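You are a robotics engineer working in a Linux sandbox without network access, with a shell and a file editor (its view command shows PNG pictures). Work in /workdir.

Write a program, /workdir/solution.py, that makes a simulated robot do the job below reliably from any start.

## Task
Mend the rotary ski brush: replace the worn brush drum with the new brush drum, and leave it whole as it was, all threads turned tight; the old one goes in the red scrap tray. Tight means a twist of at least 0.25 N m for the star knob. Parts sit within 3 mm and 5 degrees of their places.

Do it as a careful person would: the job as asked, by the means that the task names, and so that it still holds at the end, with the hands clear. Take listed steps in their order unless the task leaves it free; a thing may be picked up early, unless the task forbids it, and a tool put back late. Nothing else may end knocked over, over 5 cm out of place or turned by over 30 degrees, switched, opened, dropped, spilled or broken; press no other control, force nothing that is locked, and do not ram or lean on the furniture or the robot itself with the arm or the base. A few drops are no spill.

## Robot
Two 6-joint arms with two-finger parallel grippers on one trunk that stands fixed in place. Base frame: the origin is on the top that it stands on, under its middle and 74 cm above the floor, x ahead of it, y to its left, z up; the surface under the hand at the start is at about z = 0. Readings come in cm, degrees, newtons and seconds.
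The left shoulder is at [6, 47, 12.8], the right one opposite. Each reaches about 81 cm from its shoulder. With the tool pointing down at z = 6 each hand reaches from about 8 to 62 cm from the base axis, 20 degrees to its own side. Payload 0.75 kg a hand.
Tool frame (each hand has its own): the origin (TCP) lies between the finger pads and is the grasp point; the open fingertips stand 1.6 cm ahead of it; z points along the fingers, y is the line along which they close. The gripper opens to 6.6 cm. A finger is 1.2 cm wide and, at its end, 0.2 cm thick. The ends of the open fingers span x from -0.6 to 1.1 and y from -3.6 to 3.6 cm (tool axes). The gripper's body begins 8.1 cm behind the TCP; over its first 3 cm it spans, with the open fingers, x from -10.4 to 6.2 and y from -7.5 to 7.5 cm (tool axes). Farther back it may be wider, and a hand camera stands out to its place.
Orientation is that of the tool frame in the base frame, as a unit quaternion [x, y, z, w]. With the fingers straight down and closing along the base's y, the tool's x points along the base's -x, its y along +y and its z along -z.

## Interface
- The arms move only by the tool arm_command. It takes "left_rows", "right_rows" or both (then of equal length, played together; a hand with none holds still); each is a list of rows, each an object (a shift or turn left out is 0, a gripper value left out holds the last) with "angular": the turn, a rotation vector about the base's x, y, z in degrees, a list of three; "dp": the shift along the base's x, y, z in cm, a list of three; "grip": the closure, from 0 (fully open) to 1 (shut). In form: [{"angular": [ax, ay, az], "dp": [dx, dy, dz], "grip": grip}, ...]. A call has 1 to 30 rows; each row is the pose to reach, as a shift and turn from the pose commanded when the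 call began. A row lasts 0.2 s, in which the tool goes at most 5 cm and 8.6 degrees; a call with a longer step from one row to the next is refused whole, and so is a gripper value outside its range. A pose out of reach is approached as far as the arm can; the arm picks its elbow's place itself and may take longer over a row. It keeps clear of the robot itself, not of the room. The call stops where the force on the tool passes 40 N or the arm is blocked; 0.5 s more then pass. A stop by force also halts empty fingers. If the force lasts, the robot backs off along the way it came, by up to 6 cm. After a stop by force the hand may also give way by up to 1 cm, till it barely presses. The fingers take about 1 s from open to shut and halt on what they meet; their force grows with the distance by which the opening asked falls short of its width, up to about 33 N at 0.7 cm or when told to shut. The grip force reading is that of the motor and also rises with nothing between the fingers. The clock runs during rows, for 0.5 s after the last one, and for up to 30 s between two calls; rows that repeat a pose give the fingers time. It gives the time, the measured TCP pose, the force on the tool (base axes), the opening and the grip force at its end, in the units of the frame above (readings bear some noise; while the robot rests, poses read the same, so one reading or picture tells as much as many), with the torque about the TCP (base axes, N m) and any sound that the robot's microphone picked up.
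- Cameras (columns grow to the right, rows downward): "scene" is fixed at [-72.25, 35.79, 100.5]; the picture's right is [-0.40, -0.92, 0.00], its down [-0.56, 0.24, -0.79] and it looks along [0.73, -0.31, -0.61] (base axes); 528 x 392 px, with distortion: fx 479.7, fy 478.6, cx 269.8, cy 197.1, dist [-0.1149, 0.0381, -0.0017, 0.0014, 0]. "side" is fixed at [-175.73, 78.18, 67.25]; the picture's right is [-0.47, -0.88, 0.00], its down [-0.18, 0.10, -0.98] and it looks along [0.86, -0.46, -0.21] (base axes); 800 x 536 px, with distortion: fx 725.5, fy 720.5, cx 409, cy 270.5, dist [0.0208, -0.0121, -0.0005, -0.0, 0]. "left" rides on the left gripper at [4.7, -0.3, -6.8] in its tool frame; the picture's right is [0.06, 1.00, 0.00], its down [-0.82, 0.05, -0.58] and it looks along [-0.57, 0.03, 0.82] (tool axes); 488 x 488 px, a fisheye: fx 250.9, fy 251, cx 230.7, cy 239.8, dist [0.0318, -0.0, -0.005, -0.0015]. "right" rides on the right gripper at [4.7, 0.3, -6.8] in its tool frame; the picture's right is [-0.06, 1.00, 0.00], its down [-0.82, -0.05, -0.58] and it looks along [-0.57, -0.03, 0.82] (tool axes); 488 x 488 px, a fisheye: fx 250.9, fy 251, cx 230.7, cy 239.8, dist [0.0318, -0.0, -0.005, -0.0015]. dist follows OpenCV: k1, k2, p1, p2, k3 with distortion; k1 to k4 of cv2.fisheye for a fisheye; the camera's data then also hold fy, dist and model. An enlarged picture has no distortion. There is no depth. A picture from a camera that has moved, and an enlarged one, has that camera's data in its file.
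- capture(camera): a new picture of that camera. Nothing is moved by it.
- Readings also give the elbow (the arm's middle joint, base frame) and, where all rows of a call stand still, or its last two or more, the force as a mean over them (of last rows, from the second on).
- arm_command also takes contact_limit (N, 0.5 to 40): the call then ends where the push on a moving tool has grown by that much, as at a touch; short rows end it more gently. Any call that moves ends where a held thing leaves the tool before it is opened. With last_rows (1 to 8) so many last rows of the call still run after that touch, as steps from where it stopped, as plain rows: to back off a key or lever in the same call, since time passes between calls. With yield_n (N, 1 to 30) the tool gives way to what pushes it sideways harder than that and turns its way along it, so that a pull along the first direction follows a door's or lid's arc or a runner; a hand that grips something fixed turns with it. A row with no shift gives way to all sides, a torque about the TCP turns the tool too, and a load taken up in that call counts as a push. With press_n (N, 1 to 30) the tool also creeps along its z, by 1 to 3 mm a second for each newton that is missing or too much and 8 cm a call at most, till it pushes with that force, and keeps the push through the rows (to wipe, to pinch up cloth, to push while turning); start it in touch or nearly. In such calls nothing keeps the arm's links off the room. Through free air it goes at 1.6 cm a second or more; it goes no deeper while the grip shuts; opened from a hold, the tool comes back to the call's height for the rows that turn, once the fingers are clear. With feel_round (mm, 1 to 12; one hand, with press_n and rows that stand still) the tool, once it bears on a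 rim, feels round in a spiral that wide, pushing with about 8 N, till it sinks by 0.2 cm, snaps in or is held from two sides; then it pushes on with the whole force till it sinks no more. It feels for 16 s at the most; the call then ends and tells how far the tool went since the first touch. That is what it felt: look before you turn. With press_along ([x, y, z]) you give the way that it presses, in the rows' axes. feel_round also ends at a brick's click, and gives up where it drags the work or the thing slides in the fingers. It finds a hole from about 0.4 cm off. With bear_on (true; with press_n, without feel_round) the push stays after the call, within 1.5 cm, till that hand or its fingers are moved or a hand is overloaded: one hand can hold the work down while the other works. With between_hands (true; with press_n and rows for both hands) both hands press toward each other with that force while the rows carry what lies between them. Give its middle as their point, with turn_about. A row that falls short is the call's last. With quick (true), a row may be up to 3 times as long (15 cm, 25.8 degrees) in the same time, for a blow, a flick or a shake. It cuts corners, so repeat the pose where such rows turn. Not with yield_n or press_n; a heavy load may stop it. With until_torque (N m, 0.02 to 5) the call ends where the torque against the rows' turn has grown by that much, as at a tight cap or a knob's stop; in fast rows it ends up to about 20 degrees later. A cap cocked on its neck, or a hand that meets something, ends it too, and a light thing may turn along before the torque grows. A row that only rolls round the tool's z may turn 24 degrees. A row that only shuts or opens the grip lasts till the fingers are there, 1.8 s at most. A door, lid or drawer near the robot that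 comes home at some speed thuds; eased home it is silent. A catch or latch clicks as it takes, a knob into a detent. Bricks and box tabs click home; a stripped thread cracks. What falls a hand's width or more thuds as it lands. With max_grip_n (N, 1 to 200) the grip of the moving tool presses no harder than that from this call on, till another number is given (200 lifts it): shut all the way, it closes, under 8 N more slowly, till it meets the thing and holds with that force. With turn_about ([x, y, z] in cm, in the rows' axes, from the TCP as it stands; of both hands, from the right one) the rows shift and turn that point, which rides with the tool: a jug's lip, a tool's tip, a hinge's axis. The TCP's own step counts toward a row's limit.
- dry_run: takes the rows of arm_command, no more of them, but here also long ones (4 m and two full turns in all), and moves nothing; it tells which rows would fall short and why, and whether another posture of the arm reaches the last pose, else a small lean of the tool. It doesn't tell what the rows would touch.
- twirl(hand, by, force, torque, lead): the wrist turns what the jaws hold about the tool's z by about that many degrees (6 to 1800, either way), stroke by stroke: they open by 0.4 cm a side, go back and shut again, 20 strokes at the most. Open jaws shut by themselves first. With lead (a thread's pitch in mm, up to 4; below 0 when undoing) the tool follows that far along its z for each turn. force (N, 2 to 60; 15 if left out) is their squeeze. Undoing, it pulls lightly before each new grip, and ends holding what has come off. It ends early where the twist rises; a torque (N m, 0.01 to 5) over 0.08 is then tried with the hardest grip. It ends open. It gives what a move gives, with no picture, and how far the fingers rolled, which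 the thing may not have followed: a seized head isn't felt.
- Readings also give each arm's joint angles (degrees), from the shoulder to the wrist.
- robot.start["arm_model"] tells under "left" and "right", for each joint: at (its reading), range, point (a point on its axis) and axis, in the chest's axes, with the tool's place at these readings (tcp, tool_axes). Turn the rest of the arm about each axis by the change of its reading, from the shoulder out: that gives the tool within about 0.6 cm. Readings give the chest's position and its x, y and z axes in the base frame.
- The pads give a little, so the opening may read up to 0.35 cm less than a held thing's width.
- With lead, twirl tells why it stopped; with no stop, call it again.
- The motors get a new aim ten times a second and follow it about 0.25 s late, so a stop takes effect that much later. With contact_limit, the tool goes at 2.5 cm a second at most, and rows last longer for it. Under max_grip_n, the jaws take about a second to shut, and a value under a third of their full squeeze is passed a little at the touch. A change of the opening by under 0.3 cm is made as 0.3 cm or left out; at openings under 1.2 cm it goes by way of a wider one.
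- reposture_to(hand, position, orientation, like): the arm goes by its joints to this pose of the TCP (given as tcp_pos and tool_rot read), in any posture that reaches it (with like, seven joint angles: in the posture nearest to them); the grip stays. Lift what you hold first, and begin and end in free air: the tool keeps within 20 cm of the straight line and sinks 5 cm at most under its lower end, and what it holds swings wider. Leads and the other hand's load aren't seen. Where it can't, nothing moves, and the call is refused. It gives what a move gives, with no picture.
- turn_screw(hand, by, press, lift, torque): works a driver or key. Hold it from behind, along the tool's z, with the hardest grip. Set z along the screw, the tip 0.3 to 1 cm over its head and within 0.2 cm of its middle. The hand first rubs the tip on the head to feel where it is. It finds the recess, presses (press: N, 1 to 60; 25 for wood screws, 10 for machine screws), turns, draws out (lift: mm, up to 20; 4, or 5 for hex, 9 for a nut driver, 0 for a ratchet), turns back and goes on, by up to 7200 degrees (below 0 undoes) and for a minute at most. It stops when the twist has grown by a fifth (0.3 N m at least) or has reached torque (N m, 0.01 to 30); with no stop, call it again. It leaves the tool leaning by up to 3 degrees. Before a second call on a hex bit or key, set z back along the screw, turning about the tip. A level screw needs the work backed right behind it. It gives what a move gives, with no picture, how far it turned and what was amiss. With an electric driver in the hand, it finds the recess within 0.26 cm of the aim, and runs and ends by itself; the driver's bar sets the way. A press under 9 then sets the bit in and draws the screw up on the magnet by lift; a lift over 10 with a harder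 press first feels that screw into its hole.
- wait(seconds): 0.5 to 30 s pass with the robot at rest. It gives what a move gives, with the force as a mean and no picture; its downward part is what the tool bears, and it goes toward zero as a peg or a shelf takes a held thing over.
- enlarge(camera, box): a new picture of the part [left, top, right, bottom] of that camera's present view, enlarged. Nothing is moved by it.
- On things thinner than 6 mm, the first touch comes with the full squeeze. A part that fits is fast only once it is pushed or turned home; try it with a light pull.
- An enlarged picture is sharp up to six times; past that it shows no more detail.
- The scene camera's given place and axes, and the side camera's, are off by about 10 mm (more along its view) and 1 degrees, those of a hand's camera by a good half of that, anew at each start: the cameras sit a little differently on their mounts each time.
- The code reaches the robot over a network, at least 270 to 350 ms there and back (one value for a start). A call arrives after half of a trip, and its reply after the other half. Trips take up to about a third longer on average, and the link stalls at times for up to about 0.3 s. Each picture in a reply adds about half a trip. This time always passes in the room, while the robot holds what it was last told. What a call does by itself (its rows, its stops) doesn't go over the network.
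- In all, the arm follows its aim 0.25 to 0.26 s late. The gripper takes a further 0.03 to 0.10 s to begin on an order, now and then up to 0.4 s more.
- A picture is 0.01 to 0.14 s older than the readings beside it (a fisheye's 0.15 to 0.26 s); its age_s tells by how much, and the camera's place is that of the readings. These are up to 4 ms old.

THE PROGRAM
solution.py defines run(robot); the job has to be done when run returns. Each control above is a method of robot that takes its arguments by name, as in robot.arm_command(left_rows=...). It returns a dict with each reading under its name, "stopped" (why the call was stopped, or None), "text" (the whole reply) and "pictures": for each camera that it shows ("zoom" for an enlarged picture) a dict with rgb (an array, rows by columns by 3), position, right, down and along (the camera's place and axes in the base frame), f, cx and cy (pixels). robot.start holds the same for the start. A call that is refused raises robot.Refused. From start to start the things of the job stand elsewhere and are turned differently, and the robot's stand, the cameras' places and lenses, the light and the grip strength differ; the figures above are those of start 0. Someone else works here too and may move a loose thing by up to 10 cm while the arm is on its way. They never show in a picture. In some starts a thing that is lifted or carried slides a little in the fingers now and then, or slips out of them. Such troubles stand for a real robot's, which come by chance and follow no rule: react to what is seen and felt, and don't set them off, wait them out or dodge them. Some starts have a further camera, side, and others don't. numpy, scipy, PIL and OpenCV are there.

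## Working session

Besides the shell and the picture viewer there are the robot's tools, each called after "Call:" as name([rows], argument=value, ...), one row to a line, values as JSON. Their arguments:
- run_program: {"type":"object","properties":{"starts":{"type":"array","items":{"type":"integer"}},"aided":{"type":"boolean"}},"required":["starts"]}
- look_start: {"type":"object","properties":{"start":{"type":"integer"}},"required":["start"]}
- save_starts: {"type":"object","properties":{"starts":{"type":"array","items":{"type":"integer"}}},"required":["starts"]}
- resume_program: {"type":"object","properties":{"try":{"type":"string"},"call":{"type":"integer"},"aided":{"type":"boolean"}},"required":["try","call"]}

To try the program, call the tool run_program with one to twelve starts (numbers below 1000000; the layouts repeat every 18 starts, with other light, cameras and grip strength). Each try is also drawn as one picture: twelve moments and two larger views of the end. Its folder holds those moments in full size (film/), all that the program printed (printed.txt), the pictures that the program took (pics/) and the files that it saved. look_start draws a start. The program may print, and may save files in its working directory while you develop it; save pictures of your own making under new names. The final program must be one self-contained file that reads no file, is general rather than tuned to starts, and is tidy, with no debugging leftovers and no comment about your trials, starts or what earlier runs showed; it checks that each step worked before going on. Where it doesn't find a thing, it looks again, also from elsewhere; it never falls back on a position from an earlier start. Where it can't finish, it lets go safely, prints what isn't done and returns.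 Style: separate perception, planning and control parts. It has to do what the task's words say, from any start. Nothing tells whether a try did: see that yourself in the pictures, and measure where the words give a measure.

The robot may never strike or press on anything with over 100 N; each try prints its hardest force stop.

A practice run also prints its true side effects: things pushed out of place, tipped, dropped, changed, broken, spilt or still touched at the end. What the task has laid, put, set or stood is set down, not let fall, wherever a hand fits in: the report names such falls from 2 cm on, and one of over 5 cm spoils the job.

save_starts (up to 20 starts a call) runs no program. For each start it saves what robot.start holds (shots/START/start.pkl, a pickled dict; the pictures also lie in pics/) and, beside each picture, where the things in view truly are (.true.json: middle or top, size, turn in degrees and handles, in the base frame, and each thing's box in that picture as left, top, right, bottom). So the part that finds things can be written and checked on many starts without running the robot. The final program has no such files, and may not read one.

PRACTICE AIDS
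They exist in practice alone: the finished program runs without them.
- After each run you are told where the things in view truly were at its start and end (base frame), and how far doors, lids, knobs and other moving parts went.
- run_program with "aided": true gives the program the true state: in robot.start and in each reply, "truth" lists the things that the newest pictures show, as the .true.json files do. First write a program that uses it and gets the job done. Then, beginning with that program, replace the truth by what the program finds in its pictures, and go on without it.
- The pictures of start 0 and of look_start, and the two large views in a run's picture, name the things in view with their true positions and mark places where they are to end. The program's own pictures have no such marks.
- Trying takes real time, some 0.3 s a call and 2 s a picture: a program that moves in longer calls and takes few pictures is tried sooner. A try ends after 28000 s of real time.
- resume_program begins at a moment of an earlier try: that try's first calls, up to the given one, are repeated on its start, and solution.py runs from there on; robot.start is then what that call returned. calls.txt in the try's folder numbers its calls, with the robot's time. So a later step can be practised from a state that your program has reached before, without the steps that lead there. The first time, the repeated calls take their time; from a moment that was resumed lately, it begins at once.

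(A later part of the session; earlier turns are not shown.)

```bash
cd /workdir && cat src/50_arm.py src/55_calib.py src/60_planning.py
```

```text
# =============================================================================
# Control: the arm and its camera
# =============================================================================

FULL_OPENING = 6.6
WIDTH_LEEWAY = 0.75                                           # how far a held part may read from its width
LIGHT_PULL = 9.0                                              # N as read: over the friction, under the stand's weight
JOINT_SLACK = np.array([0.25, 0.4, 0.5, 0.18, 0.12, 0.22])    # how far friction makes a joint trail its aim
USUAL_SAG = np.array([0, -0.5, -0.5, 0, 0.05, 0])             # how far weight does
JOINT_SCATTER = 0.17                                          # and how unevenly it comes to rest
SHOULDER_RANGE = (-66, 76)                                    # past this the first joint takes the arm into the trunk


class Arm:
    """The right arm. All poses that it takes and gives are true ones, as far as it is calibrated."""

    def __init__(self, robot):
        self.robot = robot
        self.chain = Kinematics(robot.start)
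        self.shoulder = self.chain.points[0]
        self.lowest, self.highest = np.r_[[SHOULDER_RANGE], self.chain.range[1:]].T
        self.joint_offsets = np.zeros(6)
        self.flange = np.eye(4)
        self.load = None                # the part in the jaws
        self.hold = np.eye(4)           # its pose in the tool's axes
        self.read(robot.start)
        self.sag = USUAL_SAG.copy()
        self.sag_doubt = np.full(6, 0.1)
        self.aim = self.joints + self.sag
        self.goal = self.pose
        self.lens = View(robot.start["pictures"]["right"])
        self.stated_mount = inverse(self.chain.forward(self.joints)) @ self.lens.stated
        self.mount = self.stated_mount

    def read(self, reply):
        self.opening = reply["right_grip_width"]
        self.pull = -reply["right_wrist_force"][2]
        self.twist = reply["right_wrist_torque"][2]
        coarse = np.array(reply["right_joint angles"])[self.chain.live]
        tool, jacobian = self.chain.jacobian(coarse)
        self.joints = coarse + np.linalg.pinv(jacobian[:3]) @ (reply["right_tcp_pos"] - tool[:3, 3])

    def pose_at(self, joints):
        return self.chain.forward(joints + self.joint_offsets) @ self.flange

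    @property
    def pose(self):
        return self.pose_at(self.joints)

    @property
    def height(self):
        return self.pose[2, 3]

    def posture(self, target):
        joints = self.chain.posture(target @ inverse(self.flange))
        return None if joints is None else joints - self.joint_offsets

    def within_limits(self, joints):
        return np.clip(joints, self.lowest + 0.8, self.highest - 0.8)

    def joint_path(self, poses):
        path = [self.joints + self.joint_offsets]
        for target in poses:
            path.append(self.chain.solve(target @ inverse(self.flange), path[-1]))
            if path[-1] is None:
                raise Mishap("a pose is out of the arm's reach")
        return np.array(path) - self.joint_offsets

    def sweep(self, origin, target):
        """Poses on the way from origin (left out) to target on which all joints turn evenly."""
        first, last = self.posture(origin), self.posture(target)
        if first is None or last is None:
            raise Mishap("a pose is out of the arm's reach")
        first, last = self.within_limits([first, last])
        way = [self.pose_at(joints) for joints in np.linspace(first, last, 11)]
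        steps = np.array([gap(b, a) for a, b in zip(way, way[1:])]).reshape(-1, 2, 3)
        count = int(np.ceil(10 * (np.linalg.norm(steps, axis=2) / (4, 7)).max() + 1e-6))
        return [self.pose_at(joints) for joints in np.linspace(first, last, count + 1)[1:]]

    def rows(self, stated_poses):
        origin = self.chain.forward(self.aim)
        return [{"dp": way[:3].tolist(), "angular": way[3:].tolist()} for way in (gap(p, origin) for p in stated_poses)]

    def can_take(self, target, run_up):
        """Whether the arm would come to this pose, and a little nearer, without meeting itself.
        It comes from above, and the last bit along its fingers."""
        nearer = moved(target, -0.3 * heading(yaw_toward(target[:3, 3] - self.shoulder)))
        before = nearer @ pose(-run_up * UP)
        high = [at_height(end, max(20, end[2, 3])) for end in (self.pose, before)]
        way = self.within_limits(self.joint_path([high[0], *self.sweep(*high)[::3], high[1], before, nearer])[1:])
        reply = self.robot.dry_run(right_rows=self.rows(self.chain.forward(joints + self.sag) for joints in way))
        return "would fall short" not in reply["text"]

    def play(self, aims, opening=None):
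        """Sets the jaws, then takes the joints' aims through the given ones. Tells whether nothing stopped it."""
        steps = [self.chain.forward(self.aim)]
        for aim in aims:
            steps += line(steps[-1], self.chain.forward(aim), 4.8, 8.4)
        steps = steps[opening is None:]
        stopped = False
        while steps and not stopped:
            batch, steps = steps[:30], steps[30:]
            rows = self.rows(batch)
            if opening is not None:
                rows[0]["grip"] = 1 - min(opening, FULL_OPENING) / FULL_OPENING
            reply = self.robot.arm_command(right_rows=rows)
            self.read(reply)
            self.aim = self.chain.solve(batch[-1], self.joints)
            stopped = bool(reply["stopped"]) or "out of reach" in reply["text"]
        if stopped:
            self.read(self.robot.wait(seconds=1.0))
            self.start_afresh()
        if self.load and self.opening < self.load.width - WIDTH_LEEWAY:
            part, self.load = self.load, None
            raise Mishap(f"the {part.name} slipped out of the fingers")
        return not stopped

    def start_afresh(self):
        """After a call that ended early, the arm is told to stay where it is."""
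        self.aim = self.joints.copy()
        self.sag_doubt += 0.1

    def follow(self, poses, opening=None, free=True):
        """Goes through poses, aiming each joint ahead by as much as it trails.
        From a move through free air it learns how far the joints sag."""
        path = self.within_limits(self.joint_path(poses))
        lead = np.clip(self.aim - self.joints - self.sag, -JOINT_SLACK, JOINT_SLACK)
        aims = []
        for before, after in zip(path, path[1:]):
            share = np.clip(np.abs(after - before) / 0.2, 0, 1)
            lead = lead + share * (np.sign(after - before) * JOINT_SLACK - lead)
            aims.append(after + self.sag + lead)
        self.goal = poses[-1]
        self.sag_doubt += 0.002 + (0.006 * np.ptp(path[:, 1:5], axis=0).max()) ** 2
        if not self.play(aims, opening):
            raise Mishap("the arm was stopped on its way")
        if free:
            telling = np.abs(path[-1] - path[max(-3, -len(path))]) > 0.4
            gain = telling * self.sag_doubt / (self.sag_doubt + JOINT_SCATTER ** 2)
            self.sag += gain * (path[-1] - self.joints)
            self.sag_doubt *= 1 - gain

    def go(self, target, opening=None, free=True):
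        self.follow(line(self.pose, target), opening, free)

    def settle(self, target):
        """Comes down to target till the hand is right over its place."""
        for _ in range(3):
            self.go(moved(target, 0.8 * UP))
            self.go(target)
            if apart(self.pose, target) < 0.12:
                break

    def lower(self, poses):
        """Goes down through poses, one at a time, till it meets something. Tells whether it did."""
        usual = np.clip(self.height - self.goal[2, 3], -0.15, 0.1)
        for target in poses:
            if target[2, 3] < self.height:
                self.follow([target], free=False)
                lag = self.height - target[2, 3]
                if lag > usual + 0.28:
                    return True
                usual += 0.4 * (lag - usual)
        return False

    def ease(self):
        """Stops pressing or pulling."""
        self.go(at_height(self.goal, self.height), free=False)

    def rises(self):
        """Pulls lightly on what the jaws hold. Tells whether that came along; if not, it eases off."""
        start = self.height
        for lift in np.arange(0.3, 2, 0.25):
            self.go(at_height(self.goal, start + lift), free=False)
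            if self.pull > LIGHT_PULL:
                break
            if self.height > start + 0.7:
                return True
        self.go(at_height(self.goal, start), free=False)
        return False

    def feel_for_hole(self):
        self.read(self.robot.arm_command(right_rows=[{}] * 3, press_n=6, press_along=[0, 0, -1], feel_round=5))
        self.start_afresh()
        self.goal = at_height(self.goal, self.height)

    def grip(self, opening):
        self.play([], opening)

    def view(self, picture, through_load=False):
        """A picture of the hand's camera with its true pose, and with the fingers and the load masked."""
        view = View(picture)
        view.joints = self.chain.posture(view.stated @ inverse(self.stated_mount))
        view.tool = self.pose_at(view.joints)
        view.camera = view.tool @ self.mount
        for side in (1, -1):
            view.hide(apply(view.tool, (np.array(FINGER_CORNERS) + (0, self.opening / 2, 0)) * (1, side, 1)))
        if self.load and not through_load:
            view.hide(apply(view.tool @ self.hold, self.load.hull))
        return view

    def look(self):
        return self.view(self.robot.capture(camera="right")["pictures"]["right"])

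    def look_at(self, point, radius, through_load=False):
        """An enlarged picture of the hand's camera that takes in a ball of this radius about point."""
        self.lens.camera = self.pose @ self.mount
        size = np.array(self.lens.rgb.shape[1::-1])
        angle = np.arctan(radius / np.linalg.norm(point - self.lens.camera[:3, 3]))
        half = np.clip(self.lens.picture["f"] * angle, size.min() / 12, size.min() / 2)
        centre = np.clip(self.lens.project(point), half, size - half)
        box = [int(round(v)) for v in (*(centre - half), *(centre + half))]
        return self.view(self.robot.enlarge(camera="right", box=box)["pictures"]["zoom"], through_load)


def calibrate_mount(arm, picture):
    """Finds the camera's true seat on the hand from the fingers in its picture. Tells whether it did."""
    view, fingers = View(picture, arm.stated_mount), finger_outline(arm.opening)
    shifts = grid((1.2, 0.1), (1.2, 0.1), (2.1, 0.15)) @ arm.stated_mount[:3, :3].T
    guess, _ = search_pose(view, fingers, np.eye(4), shifts, blur=1.2)
    found, share = fit_pose(view, fingers, guess, (1, 1, 1, 0.2, 0.2, 0.2), (4, 3, 2))
    arm.mount = inverse(found) @ arm.stated_mount
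    return share > 0.5


def calibrate_joints(arm, sightings):
    """Finds the joints' offsets from sightings (joint readings, pose in the camera's axes) of the stand.
    Gives the stand's pose, or None if the sightings don't agree."""
    first = arm.pose_at(sightings[0][0]) @ arm.mount @ sightings[0][1]
    tip = pose(SHAFT_TIP * UP)
    scatter = np.repeat([0.05, 0.2], 3)

    def unpack(values):
        arm.joint_offsets = np.r_[0, values[:5]]
        arm.flange = nudge(values[5:11])
        return upright(np.r_[first[:2, 3], 0] + values[11:14], yaw_of(first) + values[14])

    def misses(values):
        stand = unpack(values)
        errors = [gap(arm.pose_at(joints) @ arm.mount @ seen @ tip, stand @ tip) for joints, seen in sightings]
        return np.r_[(np.array(errors) / scatter).ravel(),
                     values[:5] / 2.0, values[5:8] / 0.05, values[8:11] / 0.5, values[13] / 0.15]

    result = least_squares(misses, np.zeros(15), loss="soft_l1", f_scale=2.0)
    stand = unpack(result.x)
    worst = np.abs(result.fun[:6 * len(sightings)]).reshape(-1, 6).max(1)
    return stand if (worst < 4).sum() >= 4 else None


# =============================================================================
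# Planning: where the hand has room
# =============================================================================

LEAN = 42                       # puts the camera over the part and keeps the shoulder off the trunk
USUAL_SIDE = -86                # where the wrist best lies, counted from the direction away from the shoulder
USUAL_REACH = 32.0
FINGERTIP_SETBACK = 1.6         # standing back this far, the hand holds a part with its very tips
RUN_UP = 4.0                    # to pinch a part, the hand goes this far along its fingers
FINGERTIP = np.array([0.24, 0, 1.6])
HAND_BALLS = np.array([         # x, y, z in tool axes, and radius
    (0.2, 3.4, 0.9, 0.7), (0.2, -3.4, 0.9, 0.7), (0.0, 3.9, -1.5, 1.4), (0.0, -3.9, -1.5, 1.4),
    (0.0, 4.2, -4.7, 2.2), (0.0, -4.2, -4.7, 2.2), (0.0, 5.0, -9.8, 2.8), (0.0, -5.0, -9.8, 2.8),
    (-9.3, 1.0, -10.6, 1.5), (-9.3, -1.0, -10.6, 1.5), (-7.5, 0.0, -13.0, 3.2), (-5.0, 0.0, -10.5, 2.4),
    (5.0, 0.0, -9.0, 3.2), (0.0, 0.0, -11.0, 3.5), (0.0, 0.0, -16.0, 4.5), (0.0, 0.0, -21.0, 5.5),
])


def hand_pose(position, azimuth, lean=LEAN):
    return pose(position, leaning(azimuth, lean))


def azimuth_of(tool):
    """The direction in which the wrist lies, seen from the TCP."""
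    return np.degrees(np.arctan2(-tool[0, 1], tool[1, 1]))


def over_top(tool):
    """How far the hand stays over the top, apart from its fingertips; 0 if they don't."""
    heights = apply(tool, HAND_BALLS[:, :3])[:, 2] - HAND_BALLS[:, 3]
    return heights[2:].min() * (heights[:2].min() > 0)


def pinches(part):
    """The hand's poses, in an upright part's axes, in which its fingertips hold that."""
    height, depth, least, most = part.pinch
    return [hand_pose(height * UP, azimuth, lean) @ pose(depth * UP - FINGERTIP)
            for azimuth in range(0, 360, 30) for lean in range(least, most + 1, 10)]


def grasp_pose(part, place, azimuth, setback=None):
    setback = part.setback if setback is None else setback
    return hand_pose(place[:3, 3] + part.grasp * UP + setback * heading(azimuth), azimuth)


def putting(hold, position, azimuth):
    """The hand's pose that stands a held part upright at position, with the wrist toward azimuth."""
    tool = pose(position) @ inverse(hold)
    return swung(tool, position, azimuth - azimuth_of(tool))


class Planner:
    """Chooses poses and ways for the hand among the things on the table."""

    def __init__(self, arm, table):
        self.arm = arm
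        self.table = table
        self.latest = np.eye(4)         # the last pose chosen
        self.unlucky = []               # chosen poses on which a mishap followed

    def clearance(self, tool, ignore=()):
        """The least gap between the hand and anything else."""
        return float((self.table.distance(apply(tool, HAND_BALLS[:, :3]), ignore) - HAND_BALLS[:, 3]).min())

    def room(self, tool):
        """The same for the hand with what it carries."""
        room = self.clearance(tool)
        if self.arm.load:
            hull = apply(tool @ self.arm.hold, self.arm.load.hull)
            room = min(room, self.table.distance(hull).min(), hull[:, 2].min())
        return room

    def freedom(self, tool):
        """How many degrees the joints stay from their limits in this pose."""
        joints = self.arm.posture(tool)
        return -np.inf if joints is None else min(*(joints - self.arm.lowest), *(self.arm.highest - joints))

    def outward(self, place):
        return yaw_toward(place[:3, 3] - self.arm.shoulder)

    def comfort(self, tool, ignore=()):
        """How well the hand can work in this pose and come down to it; minus infinity if not at all."""
        clearance = self.clearance(tool, ignore)
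        if clearance < -1:
            return -np.inf
        freedom = min(self.freedom(tool), self.freedom(at_height(tool, 24)))
        if freedom < 1:
            return -np.inf
        unusual = abs(wrap(azimuth_of(tool) - self.outward(tool) - USUAL_SIDE))
        return min(clearance, 4) - 3 * max(0, 1.5 - clearance) + 0.2 * min(freedom, 10) - 0.012 * unusual

    def azimuths(self, place, yaw=0.0, step=0):
        """The directions to consider for the wrist at a place, at whole steps from yaw."""
        outward = self.outward(place)
        return [outward + side for side in wrap(np.arange(0, 360, step or 10) + yaw - outward) if side < 35]

    def choose(self, tools, merits, purpose, run_up=0.0, results=None):
        """The best of some poses among those that the arm can take, or the result that goes with it."""
        merits = [merit - 1.5 * sum(alike(tool, old) for old in self.unlucky) for tool, merit in zip(tools, merits)]
        for k in np.argsort(merits)[::-1]:
            if np.isfinite(merits[k]) and self.arm.can_take(tools[k], run_up):
                self.latest = tools[k]
                return (results or tools)[k]
        raise NoRoom(f"the hand has no room to {purpose}")

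    def seatings(self, part, hold):
        """The hand's poses in which a part, held like this, sits on the shaft."""
        seat = self.table.seat(part)
        azimuths = self.azimuths(seat, azimuth_of(seat @ inverse(hold)), part.key)
        return [putting(hold, seat[:3, 3], azimuth) for azimuth in azimuths]

    def seating(self, part, hold):
        tools = self.seatings(part, hold)
        return self.choose(tools, [self.comfort(tool, [STAND]) for tool in tools], f"fit the {part.name}")

    def taking_off(self, part):
        tools = [grasp_pose(part, self.table.seat(part), azimuth) for azimuth in self.azimuths(self.table.seat(part))]
        return self.choose(tools, [self.comfort(tool, [STAND]) for tool in tools], f"take off the {part.name}")

    def grasps(self, part, place):
        """The ways to pick a part up, and their merits. They allow for how it will have to sit on the shaft."""
        tools, merits = [], []
        for azimuth in self.azimuths(place, yaw_of(place), part.flats):
            for share in (0, 0.5, 1):
                tool = grasp_pose(part, place, azimuth, part.setback + share * (FINGERTIP_SETBACK - part.setback))
                merit = self.comfort(tool, [part]) - 3 * share
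                if part.key and np.isfinite(merit):
                    merit += max([-10] + [self.comfort(end, [STAND]) for end in self.seatings(part, inverse(tool) @ place)])
                tools.append(tool)
                merits.append(merit)
        return tools, merits

    def picking_up(self, part):
        return self.choose(*self.grasps(part, self.table.places[part]), f"pick up the {part.name}")

    def rearranging(self, part):
        """How to pinch a part so that a turn of the wrist stands it up, or at least lays it on its side.
        Gives the hand's pose, the form in which the part can then be set down, and the present pose of that."""
        options, merits = [], []
        for pinch, end in itertools.product(pinches(part), np.arange(0, 360, part.period or 360)):
            place = self.table.places[part] @ upright((0, 0, 0), end) @ part.lie
            tool = place @ pinch
            form = next((form for form in forms_of(part)[:2] if over_top(form.lie @ pinch) > 0.5), None)
            if form and over_top(tool) > 0.5 and abs(tool[2, 1]) < 0.9:
                last = form.lie @ pinch
                comfort = min(self.comfort(tool @ pose(-back * UP), [part]) for back in (0, RUN_UP))
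                options.append((tool, form, place @ inverse(form.lie)))
                merits.append(comfort + min(over_top(tool), 2) + min(over_top(last), 2) - 6 * last[2, 2]
                              - 4 * abs(tool[2, 1]) - 8 * abs(last[2, 1]) - 15 * form.fallen
                              - 4 * (end == part.period == 180))
        return self.choose([tool for tool, _, _ in options], merits, f"pinch the {part.name}", RUN_UP, options)

    def strokes(self, middle_of_knob):
        """The middle azimuth and the lean with which the hand best swings through a sixth of a turn."""
        for lean in (LEAN, LEAN + 4, LEAN + 8):
            middles = self.azimuths(pose(middle_of_knob), step=5)
            comforts = [self.comfort(hand_pose(middle_of_knob, azimuth, lean), [STAND]) for azimuth in sorted(middles)]
            merits = np.lib.stride_tricks.sliding_window_view(comforts, 13).min(1)
            if np.isfinite(merits.max()):
                return sorted(middles)[6 + merits.argmax()], lean
        raise Mishap("the hand has no room to turn the knob")

    def tray_poses(self, hold):
        floor = at_height(self.table.places[TRAY], TRAY_FLOOR)
        tools = [putting(hold, floor[:3, 3], azimuth) for azimuth in self.azimuths(floor)]
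        return tools, [self.comfort(tool, forms_of(WORN_DRUM)) for tool in tools]

    def reserved(self):
        """Hand poses that are still to come, so that nothing gets put in their way."""
        table = self.table
        tools = [self.best(*self.tray_poses(inverse(grasp_pose(WORN_DRUM, np.eye(4), 0))))]
        tools += [self.best(*self.grasps(NEW_DRUM, table.places[NEW_DRUM]))] if NEW_DRUM in table.places else []
        stand = table.seat(NEW_DRUM)
        return tools + [grasp_pose(NEW_DRUM, stand, self.outward(stand) + USUAL_SIDE + turn) for turn in (-30, 0, 30)]

    @staticmethod
    def best(tools, merits):
        return tools[int(np.argmax(merits))]

    def free_spots(self, part):
        """Points on the bare top where a part is in nobody's way, and the merit of each."""
        table = self.table
        spots = table.cells[::2, ::2].reshape(-1, 3)
        spots = spots[(look_up(signed_distance(table.free), spots) < -part.radius - 2) & (table.grounded(spots)[:, 2] == 0)]
        hands = np.concatenate([np.c_[apply(tool, HAND_BALLS[:, :3]), HAND_BALLS[:, 3]] for tool in self.reserved()])
        aside = np.linalg.norm(spots[:, None, :2] - hands[:, :2], axis=2) - part.radius
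        spare = (column_distance(aside, hands[:, 2] - part.size[3]) - hands[:, 3]).min(1)
        spare = np.minimum(spare, table.distance(spots) - part.radius - 1)
        reach = np.linalg.norm(spots - self.arm.shoulder * (1, 1, 0), axis=1)
        way = np.linalg.norm(spots - table.places[STAND][:3, 3], axis=1)
        merits = np.minimum(spare, 4) - 0.15 * np.abs(reach - USUAL_REACH) - 0.02 * way
        return spots[spare > 1], merits[spare > 1]

    def ease_of_grasp(self, part, place):
        return max(-5, self.comfort(grasp_pose(part, place, self.outward(place) + USUAL_SIDE)) - 3)

    def parking(self, part, hold):
        """The hand's pose that sets a held part down out of the way, turned so that it is easy to fit again."""
        stand = self.table.places[STAND]
        natural = azimuth_of(stand @ inverse(hold)) - self.outward(stand) if part.key == 360 else USUAL_SIDE
        options = []
        for spot, merit in zip(*self.free_spots(part)):
            for side in USUAL_SIDE + np.arange(-80, 81, 20):
                tool = putting(hold, spot, self.outward(pose(spot)) + side)
                options.append((tool, merit - (0.05 if part.key == 360 else 0.01) * abs(wrap(side - natural))))
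        options.sort(key=lambda option: -option[1] - min(self.clearance(option[0]), 4))
        rated = ((tool, merit + self.comfort(tool) + min(0, self.ease_of_grasp(part, tool @ hold))) for tool, merit in options)
        options = list(itertools.islice((option for option in rated if np.isfinite(option[1])), 60))
        return self.choose([tool for tool, _ in options], [merit for _, merit in options], f"set the {part.name} down")

    def viewpoint(self, target, back, height):
        """A pose at least this high over the top, and so far back from target, from which the camera sees it."""
        options = list(itertools.product({height, max(height, OVER_ALL)}, (back, back + 6), self.azimuths(target, step=20)))
        tools = [hand_pose(np.r_[target[:2, 3], level] + far * heading(azimuth), azimuth) for level, far, azimuth in options]
        merits = [self.comfort(tool) + min(self.room(tool), 2) - 0.1 * level - far for tool, (level, far, _) in zip(tools, options)]
        return self.choose(tools, merits, "look")

    def route(self, target):
        """The lowest clear way to target: up, across and down."""
        start = self.arm.pose
        if apart(start, target) < 0.5 and abs(wrap(azimuth_of(start) - azimuth_of(target))) < 5:
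            return line(start, target)
        enough = min(2.5, *(self.room(at_height(end, 42)) - 0.5 for end in (start, target)))
        best, best_room = None, -1.0
        for height in np.arange(min(start[2, 3], target[2, 3]), 42, 2.0):
            ends = [at_height(end, max(height, end[2, 3])) for end in (start, target)]
            if min(map(self.freedom, ends)) > (-1 if best else -20):
                across = self.arm.sweep(*ends)
                room = min(map(self.room, across))
                if room > best_room + 0.3 or room >= enough:
                    best, best_room = line(start, ends[0]) + across + line(ends[1], target), room
                if room >= enough:
                    break
        if best is None:
            raise Mishap("there is no clear way for the hand")
        return best
```

```bash
cd /workdir && sed -n 1,300p src/70_job.py
```

```text
# =============================================================================
# Control: looking about
# =============================================================================

SURVEY = (((38, -40, 32), -90), ((33, -22, 32), -70), ((15, -22, 30), -30))         # TCP, azimuth of the wrist
WIDER_SURVEY = (((22, -8, 32), -40), ((48, -22, 32), -110), ((42, -52, 32), -110), ((24, -36, 32), -60))
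STATIONS = ((0, 24, 0, 38), (6, 21, -56, 35), (0, 18, -31, 42), (12, 22, -10, 42),  # how far back, height,
            (6, 19, 0, 20), (0, 19, 0, 55), (0, 18, 29, 42), (0, 18, 0, 38))        # swing of the wrist, lean


class Scout:
    """Takes the camera to things and keeps the table's record of them true."""

    def __init__(self, arm, table, planner):
        self.arm, self.table, self.planner = arm, table, planner
        self.pictures = [arm.lens.picture]
        self.calibrated = False
        self.stand_in_doubt = False

    def travel(self, target, opening=None):
        self.arm.follow(self.planner.route(target), opening)

    def tour(self, stops):
        for position, azimuth in stops:
            self.travel(hand_pose(position, azimuth, 35))
            yield self.arm.look()

    def close_up(self, thing, place, reach):
        return self.arm.look_at(apply(place, thing.face * UP), thing.radius + reach + 0.3)

    def sight(self, thing, place, **leeway):
        """The thing's pose as it is seen from here, near place, or None."""
        return sight(self.close_up(thing, place, leeway["reach"]), thing, place, **leeway)

    def get_bearings(self):
        """Maps the top, finds the things on it, and calibrates the arm against the brush."""
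        if not (calibrate_mount(self.arm, self.pictures[0]) or calibrate_mount(self.arm, self.arm.look().picture)):
            self.arm.mount = self.arm.stated_mount
        self.pictures += [view.picture for view in self.tour(SURVEY if len(self.pictures) == 1 else WIDER_SURVEY)]
        self.table.places.clear()
        places = self.read_survey(STAND, NEW_DRUM, TRAY)[STAND]
        self.record(STAND, self.confirm([WHOLE_BRUSH], places[:3], reach=6, rise=1.6, turn=12, tilt=(5, 5))[1])
        self.record(STAND, plumbed(self.table.places[STAND], SHAFT_TIP))
        self.table.map_clutter()
        self.calibrate()
        for thing, places in self.read_survey(NEW_DRUM, TRAY).items():
            self.record(thing, self.confirm([thing], places[:3], reach=2.5, turn=12)[1])
        self.table.map_clutter()
        self.calibrated = True

    def read_survey(self, *things):
        """Maps the top with each thing at its most likely place. Gives all the likely places of each."""
        views, places = [self.arm.view(picture) for picture in self.pictures], {}
        self.table.map_bare(views)
        for thing in things:
            places[thing] = likely_places(self.looks_of(thing)[:1], views, self.table)
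            self.record(thing, next(iter(places[thing]), None))
        self.table.map_clutter()
        return places

    def confirm(self, forms, places, height=OVER_ALL, **leeway):
        """Has a close look at each place till it sees one of these forms. Gives that form and its pose, or None twice."""
        for place in places:
            try:
                viewpoint = self.planner.viewpoint(place, back=16 if self.arm.load else 4, height=height)
            except NoRoom:
                continue
            self.travel(viewpoint)
            view = self.close_up(max(forms, key=lambda form: form.radius), place, leeway["reach"])
            form, seen = identify(view, forms, place, **leeway)
            if seen is not None:
                return form, seen
        return None, None

    def looks_of(self, thing):
        return [WHOLE_BRUSH] if thing is STAND and GUARD in self.table.stack else forms_of(thing)

    def record(self, thing, place):
        if place is None:
            raise Mishap(f"the {thing.name} is not to be seen")
        self.table.places[thing] = place

    def calibrate(self):
        arm, planner, brush, sightings = self.arm, self.planner, self.table.places[STAND], []
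        middle = azimuth_of(planner.viewpoint(brush, back=0, height=20))
        for back, height, swing, lean in STATIONS:
            stations = [hand_pose(brush[:3, 3] + height * UP + far * heading(middle + swing), middle + swing, lean)
                        for far in back + np.array([0, 1.5, 3, 5])]
            for station in [tool for tool in stations if planner.freedom(tool) > 1 and planner.room(tool) > 0][:1]:
                self.travel(station)
                view = arm.look_at(apply(brush, 6 * UP), 10.5)
                seen = sight(view, WHOLE_BRUSH, brush, reach=3, rise=1.6, turn=6, tilt=(5, 5))
                if seen is not None:
                    sightings.append((view.joints, inverse(view.camera) @ seen))
                    brush = plumbed(seen, SHAFT_TIP)
        self.record(STAND, calibrate_joints(arm, sightings) if len(sightings) >= 4 else None)

    def search(self, thing):
        """Looks for a thing that is not where it was, and may have fallen over: from above that place, then from all over."""
        table, forms, loose = self.table, self.looks_of(thing), thing not in (STAND, TRAY)
        last, tried = table.places[thing], []
        self.travel(self.planner.viewpoint(last, back=10 * bool(self.arm.load), height=OVER_ALL))
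        if loose:
            del table.places[thing]
        for view in itertools.chain([self.arm.look()], self.tour(SURVEY + WIDER_SURVEY)):
            places = [place for place in likely_places(forms, [view], table) if all(apart(place, old) > 3 for old in tried)]
            places = sorted(places[:3], key=lambda place: apart(place, last) > 13)
            tried += places
            places = [pose(table.grounded(place[:3, 3]), place[:3, :3]) if loose else place for place in places]
            form, seen = self.confirm(forms, places, height=22, reach=2.5, rise=0.8 * loose, turn=180 if loose else 12)
            if seen is not None:
                # The plate keeps its front, and a drum topples with its top away from where it fell.
                front = yaw_toward(seen[:3, 3] - last[:3, 3]) if loose else yaw_of(last)
                turned_back = form.period == 180 and abs(wrap(yaw_of(seen) - front)) > 90
                return self.record(form if loose else thing, moved(seen, turn=180 * turned_back * UP))
        self.record(thing, None)

    def refresh(self, thing, **leeway):
        """Brings the record of a thing up to date. Tells whether it was about where it had been."""
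        place = self.table.places[thing]
        seen = self.sight(thing, place, reach=2.2, **leeway)
        if seen is None:
            self.search(thing)
            if thing not in self.table.places:
                raise Mishap(f"the {thing.name} has tipped")
            return False
        self.record(thing, seen)
        return apart(seen, place) < 1.2 and abs(wrap(yaw_of(seen) - yaw_of(place), thing.period or 360)) < 8

    def look_past_load(self, thing):
        height = max(20, 15 + self.arm.load.grasp)
        self.travel(self.planner.viewpoint(self.table.places[thing], back=16, height=height))

    def check_stand(self):
        """With a part in the hand, sees that the stand is still in its place, unless a doubt has just been settled."""
        if self.stand_in_doubt:
            self.stand_in_doubt = False
            return
        stack = self.table.stack
        top, place = (stack[-1], self.table.seat(stack[-1])) if stack else (STAND, self.table.places[STAND])
        self.look_past_load(STAND)
        seen = self.sight(top, place, reach=1.5, turn=12)
        self.stand_in_doubt = seen is None or apart(seen, place) > 0.8
        if self.stand_in_doubt:
            raise Mishap("the stand is not seen where it was")

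    def inspect(self, thing, height=18.5, rise=0.0):
        """Measures a thing from right above it."""
        for _ in range(4):
            self.travel(self.planner.viewpoint(self.table.places[thing], back=0, height=height), FULL_OPENING)
            if self.refresh(thing, turn=12, rise=rise):
                return
        raise Mishap(f"the {thing.name} cannot be measured")

    def seated(self, part):
        """The part's pose on the shaft, or None if it is not seen in its seat."""
        self.inspect(STAND)
        seat = moved(self.table.seat(part), THREAD / 2 * (part is KNOB) * UP)
        view = self.close_up(part, seat, 0.5)
        for reach, rise in ((0.5, 0.8), (0.15, 0)):
            seen = sight(view, part, seat, reach=reach, rise=rise)
            if seen is not None and apart(seen, seat) < 0.4 and abs(seen[2, 3] - seat[2, 3]) < 0.8:
                return seen
        return None

    def approach(self, part):
        """Brings the hand over a part on the top, till it sees it there. Gives the pose to grasp it in."""
        for _ in range(6):
            place, tool = self.table.places[part], self.planner.picking_up(part)
            self.travel(moved(tool, 4.5 * UP), FULL_OPENING)
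            if self.refresh(part, rise=0.8):
                return self.table.places[part] @ inverse(place) @ tool
        raise Mishap(f"the {part.name} cannot be made out")

    def measure_hold(self):
        """Sees how the part now sits in the fingers, for it may have slid. Tells whether it could be seen."""
        arm, part = self.arm, self.arm.load
        view = arm.look_at(apply(arm.pose @ arm.hold, part.face * UP), part.radius + 1, through_load=True)
        seen = sight(view, part, view.tool @ arm.hold, reach=0.8, rise=1.2, tilt=(5 * (part.face > 5), 0))
        if seen is not None:
            arm.hold = inverse(view.tool) @ seen
        return seen is not None


# =============================================================================
# Control: handling the parts
# =============================================================================

class Handler:
    """Takes parts off the shaft or the top, and puts them there."""

    def __init__(self, scout):
        self.scout, self.arm, self.table, self.planner = scout, scout.arm, scout.table, scout.planner

    def grasp(self, part, place, tool):
        """Comes straight down to this pose, takes hold of the part at place and lifts it a little."""
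        arm = self.arm
        arm.go(moved(tool, 2.6 * UP), part.width + 2.2)
        if arm.lower([moved(tool, height * UP) for height in (1.5, 0.7, 0)]) and arm.height > tool[2, 3] + 0.6:
            raise Mishap(f"the fingers met something over the {part.name}")
        self.close_on(part, place)

    def close_on(self, part, place):
        self.arm.grip(0)
        if abs(self.arm.opening - part.width) > WIDTH_LEEWAY:
            raise Mishap(f"the fingers missed the {part.name}")
        self.lift(part, place)

    def lift(self, part, place):
        arm = self.arm
        arm.load, arm.hold = part, inverse(arm.pose) @ place
        self.table.forget(part)
        arm.go(moved(arm.goal, 1.5 * UP))

    def lift_over_shaft(self):
        foot = (self.arm.pose @ self.arm.hold)[2, 3]
        self.arm.go(moved(self.arm.goal, max(0, SHAFT_TIP + 2 - foot) * UP))

    def take_off(self, part):
        seen = self.scout.seated(part)
        if seen is None:
            self.table.forget(part)
            raise Mishap(f"the {part.name} is not seen on the shaft")
        tool = self.planner.taking_off(part)
        self.scout.travel(at_height(tool, max(tool[2, 3] + 3, SHAFT_TIP + 2)))
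        self.grasp(part, upright(self.table.seat(part)[:3, 3], yaw_of(seen)), tool)
        self.lift_over_shaft()

    def pick_up(self, part):
        self.stand_up(part)
        try:
            tool = self.scout.approach(part)
        except NoRoom:
            self.rearrange(part)
            raise
        self.grasp(part, self.table.places[part], tool)

    def stand_up(self, part):
        """Sets a part on its foot if it has fallen over. That may take more than one go."""
        for _ in range(4):
            if not self.table.form_of(part).fallen:
                return
            self.rearrange(self.table.form_of(part))
        raise Mishap(f"the {part.name} does not stand")

    def rearrange(self, part):
        """Takes a part by the fingertips, however it lies, and sets it down in free space."""
        self.scout.inspect(part, height=12, rise=0.8)
        tool, form, place = self.planner.rearranging(part)
        self.scout.travel(tool @ pose(-RUN_UP * UP), part.width + 2.2)
        self.arm.go(tool, free=False)
        self.close_on(form, place)
        self.arm.go(at_height(self.arm.goal, 14))
        self.park()

    def let_go(self):
        arm, part = self.arm, self.arm.load
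        arm.ease()
        arm.load = None
        arm.go(moved(arm.goal, 4.5 * UP), part.width + 1.1)

    def set_down(self, tool):
        """Stands the held part where it would be with the hand in this pose, feeling for the ground."""
        arm, part = self.arm, self.arm.load
        position = (tool @ arm.hold)[:3, 3]
        self.scout.travel(moved(tool, 3 * UP))
        self.scout.measure_hold()
        tool = putting(arm.hold, position, azimuth_of(tool))
        arm.go(moved(tool, 1.4 * UP))
        if not arm.lower(line(arm.goal, moved(tool, -1.8 * UP), 0.4)):
            raise Mishap(f"there is nothing under the {part.name}")
        place = arm.pose @ arm.hold
        self.table.places[part] = upright(place[:3, 3], yaw_of(place))
        self.let_go()
        self.scout.refresh(part, rise=0.8)

    def park(self):
        self.set_down(self.planner.parking(self.arm.load, self.arm.hold))

    def hover_over_shaft(self, tool):
        """Holds the part's bore just over the shaft. Gives the hand's pose with the part in its seat."""
        arm, part = self.arm, self.arm.load
        self.scout.check_stand()
        self.scout.travel(moved(tool, (SHAFT_TIP + 2 - part.seat) * UP))
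        if not self.scout.measure_hold():
            raise Mishap(f"the {part.name} sits badly in the fingers")
        if part.key:
            tool = min(self.planner.seatings(part, arm.hold), key=lambda end: abs(wrap(azimuth_of(end) - azimuth_of(tool))))
        else:
            tool = putting(arm.hold, self.table.seat(part)[:3, 3], azimuth_of(tool))
        if self.planner.freedom(tool) < 0.5:
            raise Mishap(f"the {part.name} sits too crookedly in the fingers")
        arm.settle(moved(tool, (SHAFT_TIP + 0.5 - part.seat - part.bore) * UP))
        return tool

    def put_on(self):
        """Slides the held part down the shaft to its seat."""
        arm, part = self.arm, self.arm.load
        tool = self.hover_over_shaft(self.planner.seating(part, arm.hold))
        entered = moved(tool, (SHAFT_TIP - 0.7 - part.seat - part.bore) * UP)
```

```bash
cd /workdir && sed -n 300,600p src/70_job.py
```

```text
        entered = moved(tool, (SHAFT_TIP - 0.7 - part.seat - part.bore) * UP)
        near = moved(tool, 0.8 * UP)
        way = line(arm.goal, entered, 0.41) + line(entered, near, 1.0) + line(near, moved(tool, -1.2 * UP), 0.41)
        for _ in range(3):
            if not arm.lower(way):
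                raise Mishap(f"the {part.name} missed the shaft")
            if arm.height < tool[2, 3] + 0.8:
                self.table.stack.append(part)
                self.let_go()
                return
            arm.feel_for_hole()
        raise Mishap(f"the {part.name} does not go onto the shaft")


# =============================================================================
# Control: turning the knob
# =============================================================================

UNDO, TIGHTEN = 1, -1
LEAD = 0.125 / 360              # cm to the degree
JAWS_APART = 5.4
TIGHT = 0.42                    # N m: well over what is asked, and under what turns the whole stand


class Turner:
    """Turns the knob a sixth of a turn at a time, by swinging the hand round the shaft."""

    def __init__(self, handler):
        self.handler, self.scout, self.arm, self.table = handler, handler.scout, handler.arm, handler.table
        self.undone = 0.0           # degrees from tight
        self.idle_twists = []       # what the twist reads while the knob runs freely
        self.axis = self.yaw = self.middle = self.lean = None

    @property
    def knob(self):
        return upright(np.r_[self.axis, KNOB.seat + np.clip(self.undone * LEAD, 0, THREAD)], self.yaw)

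    def tool(self, azimuth):
        return hand_pose(apply(self.knob, KNOB.grasp * UP), azimuth, self.lean)

    def arc(self, first, last, step=7.5):
        count = int(np.ceil(abs(last - first) / step - 0.3)) or 1
        return [self.tool(azimuth) for azimuth in np.linspace(first, last, count + 1)[1:]]

    def span(self, way):
        """The azimuths at which the next stroke begins, square to the knob's flats, and ends."""
        last = self.middle + 30 * way
        return last - way * ((way * (last - self.yaw) - 4) % 60 + 4), last

    def note(self, seen):
        if seen is None:
            self.table.forget(KNOB)
            raise Mishap("the knob is not seen on the shaft")
        self.axis, self.yaw = seen[:2, 3], yaw_of(seen)

    def reach(self, way):
        """Puts the open jaws round the knob."""
        self.note(self.scout.seated(KNOB))
        self.middle, self.lean = self.handler.planner.strokes(apply(self.knob, KNOB.grasp * UP))
        tool = self.tool(self.span(way)[0])
        self.scout.travel(moved(tool, 3 * UP))
        self.arm.go(tool, JAWS_APART)

    def turn(self, first, last, opening=None):
        self.arm.follow(self.arc(first, last), opening, free=False)
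        if abs(self.arm.opening - KNOB.width) > 0.3:
            raise Mishap("the fingers missed the knob")
        self.undone += last - first
        self.yaw = last

    def swing_back(self, way, look):
        self.arm.follow(self.arc(self.yaw, self.span(way)[0]), JAWS_APART)
        if look:
            self.note(self.scout.sight(KNOB, self.knob, reach=0.6, rise=0.4, turn=12))
            self.arm.go(self.tool(self.span(way)[0]))

    def take_off(self):
        self.reach(UNDO)
        for count in range(1, 50):
            self.turn(*self.span(UNDO), opening=0)
            if self.undone * LEAD > THREAD - 0.07 and self.arm.rises():
                self.handler.lift(KNOB, at_height(self.knob, self.arm.height - KNOB.grasp))
                return
            self.swing_back(UNDO, look=count % 8 == 1)
        raise Mishap("the knob does not come off")

    def start_thread(self):
        """Sets the held knob on the shaft and turns it till a light pull shows that it has caught."""
        arm, seat = self.arm, self.table.seat(KNOB)
        self.axis = seat[:2, 3]
        self.middle, self.lean = self.handler.planner.strokes(apply(seat, (KNOB.grasp + THREAD) * UP))
        tool = self.handler.hover_over_shaft(putting(arm.hold, seat[:3, 3], self.middle + 25))
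        if not arm.lower(line(arm.goal, moved(tool, -0.3 * UP), 0.3)):
            raise Mishap("the knob missed the shaft")
        pressing = at_height(tool, arm.height - 0.3)
        arm.follow([swung(pressing, seat[:3, 3], -turn) for turn in np.linspace(7, 50, 7)], free=False)
        if arm.rises():
            raise Mishap("the knob's thread did not catch")
        self.yaw = yaw_of(arm.pose @ arm.hold)
        self.undone = min(self.undone, THREAD / LEAD + 90) - 50
        self.table.stack.append(KNOB)
        self.handler.let_go()

    def tighten(self):
        """Runs the knob down, the last turns in small steps, till its twist has grown by TIGHT."""
        self.reach(TIGHTEN)
        for count in itertools.count(1):
            if self.creep() if self.undone < 240 and self.idle_twists else self.run_down():
                break
            if self.undone < -900:
                raise Mishap("the knob does not get tight")
            self.swing_back(TIGHTEN, look=count % 8 == 1)
        self.arm.go(moved(self.arm.goal, 4 * UP), JAWS_APART)

    def added_twist(self):
        return self.arm.twist - np.median(self.idle_twists)

    def run_down(self):
        """One whole stroke. Tells whether the knob got tight in it."""
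        self.turn(*self.span(TIGHTEN), opening=0)
        self.idle_twists.append(self.arm.twist)
        return self.added_twist() > TIGHT

    def creep(self):
        """The same in small steps. A twist that stays high but grows no more is all that the stand will bear."""
        first, last = self.span(TIGHTEN)
        self.arm.grip(0)
        twists = [0]
        while first > last:
            step = min(first - last, 12 if twists[-1] < 0.12 else 5)
            self.turn(first, first - step)
            first -= step
            twists.append(self.added_twist())
            if twists[-1] > TIGHT or min(twists[-4:]) > 0.75 * TIGHT:
                return True
        return False


# =============================================================================
# The job
# =============================================================================

ATTEMPTS = 12                   # at one step


class Job:
    """The steps of the repair. Each can be begun anew from whatever a mishap has left."""

    def __init__(self, robot):
        self.robot = robot
        self.arm, self.table = Arm(robot), Table()
        self.planner = Planner(self.arm, self.table)
        self.scout = Scout(self.arm, self.table, self.planner)
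        self.handler = Handler(self.scout)
        self.turner = Turner(self.handler)
        self.scrapped = False

    def steps(self):
        return [("find the things", self.scout.get_bearings),
                ("take off the star knob", lambda: self.remove(KNOB)),
                ("take off the dust guard", lambda: self.remove(GUARD)),
                ("take off the clamp disc", lambda: self.remove(DISC)),
                ("put the worn drum in the scrap tray", self.scrap),
                ("fit the new drum", lambda: self.fit(NEW_DRUM)),
                ("fit the clamp disc", lambda: self.fit(DISC)),
                ("fit the dust guard", lambda: self.fit(GUARD)),
                ("tighten the star knob", self.screw_on),
                ("check that the worn drum is in the tray", self.scrap)]

    def fetch(self, part):
        if part not in self.table.stack:
            self.handler.pick_up(part)
        elif part is KNOB:
            self.turner.take_off()
        else:
            self.handler.take_off(part)

    def remove(self, part):
        if part in self.table.stack:
            self.fetch(part)
            self.handler.park()
        self.handler.stand_up(part)

    def in_tray(self):
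        """Whether the worn drum stands in the tray, where the hand set it down."""
        drum = self.table.places.get(WORN_DRUM)
        return self.scrapped and drum is not None and block_distance(drum[:3, 3], self.table.places[TRAY], (*TRAY.size[:3], 9)) < -2.5

    def scrap(self):
        if not self.in_tray():
            self.scrapped = False
            self.fetch(WORN_DRUM)
            self.scout.look_past_load(TRAY)
            self.scout.refresh(TRAY, turn=12)
            self.handler.set_down(self.planner.choose(*self.planner.tray_poses(self.arm.hold), "reach into the tray"))
            self.scrapped = True
        self.scout.inspect(TRAY)
        self.scout.refresh(WORN_DRUM, rise=0.8)
        if not self.in_tray():
            raise Mishap("the worn drum is not in the tray")

    def fit(self, part):
        if part not in self.table.stack:
            self.fetch(part)
            self.handler.put_on()
        seen = self.scout.seated(part)
        if seen is None:
            self.table.forget(part)
            raise Mishap(f"the {part.name} is not in its seat")
        if part is GUARD and self.askew(seen) > 2.5:
            self.fetch(part)
            raise Mishap("the dust guard is askew")

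    def askew(self, guard):
        return abs(wrap(yaw_of(guard) - yaw_of(self.table.places[STAND])))

    def screw_on(self):
        if KNOB not in self.table.stack:
            self.fit(GUARD)
            self.fetch(KNOB)
            self.turner.start_thread()
        self.turner.tighten()
        guard = self.scout.seated(GUARD)
        if self.turner.undone > 800 or (guard is not None and self.askew(guard) > 4):
            self.fetch(KNOB)
            raise Mishap("the knob got tight with a part out of its seat")

    def look_for(self, part, where):
        """Finds a part that left the fingers over this place."""
        if self.scout.seated(part) is not None:
            self.table.stack.append(part)
        else:
            self.table.places[part] = at_height(upright(where[:3, 3]), 0)
            self.scout.search(part)

    def recover(self):
        """Gets back to an empty hand in free air, with every part accounted for."""
        arm, table = self.arm, self.table
        if arm.load:
            if apart(arm.pose @ arm.hold, table.places[STAND]) < 5:
                self.handler.lift_over_shaft()
            self.handler.park()
        where = arm.pose
        arm.go(at_height(arm.pose, max(arm.height, 19)), min(arm.opening + 1.5, FULL_OPENING) if arm.opening > 1 else 3)
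        arm.grip(FULL_OPENING)
        if self.scout.calibrated:
            for part in PARTS:
                if part not in table.stack and table.form_of(part) is None:
                    self.look_for(part, where)
            self.scout.inspect(STAND)

    def insist(self, step):
        for attempt in range(ATTEMPTS):
            try:
                if attempt:
                    self.recover()
                step()
                return True
            except (Mishap, self.robot.Refused) as trouble:
                print(f"Trouble: {trouble}")
                self.planner.unlucky.append(self.planner.latest)
        return False

    def withdraw(self):
        """Sets down whatever is held and takes the hand up and away."""
        if self.arm.load:
            self.recover()
        self.arm.go(at_height(self.arm.pose, max(self.arm.height, 20)), FULL_OPENING)
        self.scout.travel(hand_pose(*SURVEY[0], 35))


def run(robot):
    job = Job(robot)
    steps = job.steps()
    while steps and job.insist(steps[0][1]):
        steps.pop(0)
    job.insist(job.withdraw)
    print("Not done: " + "; ".join(name for name, _ in steps) if steps else "The brush is mended.")
```

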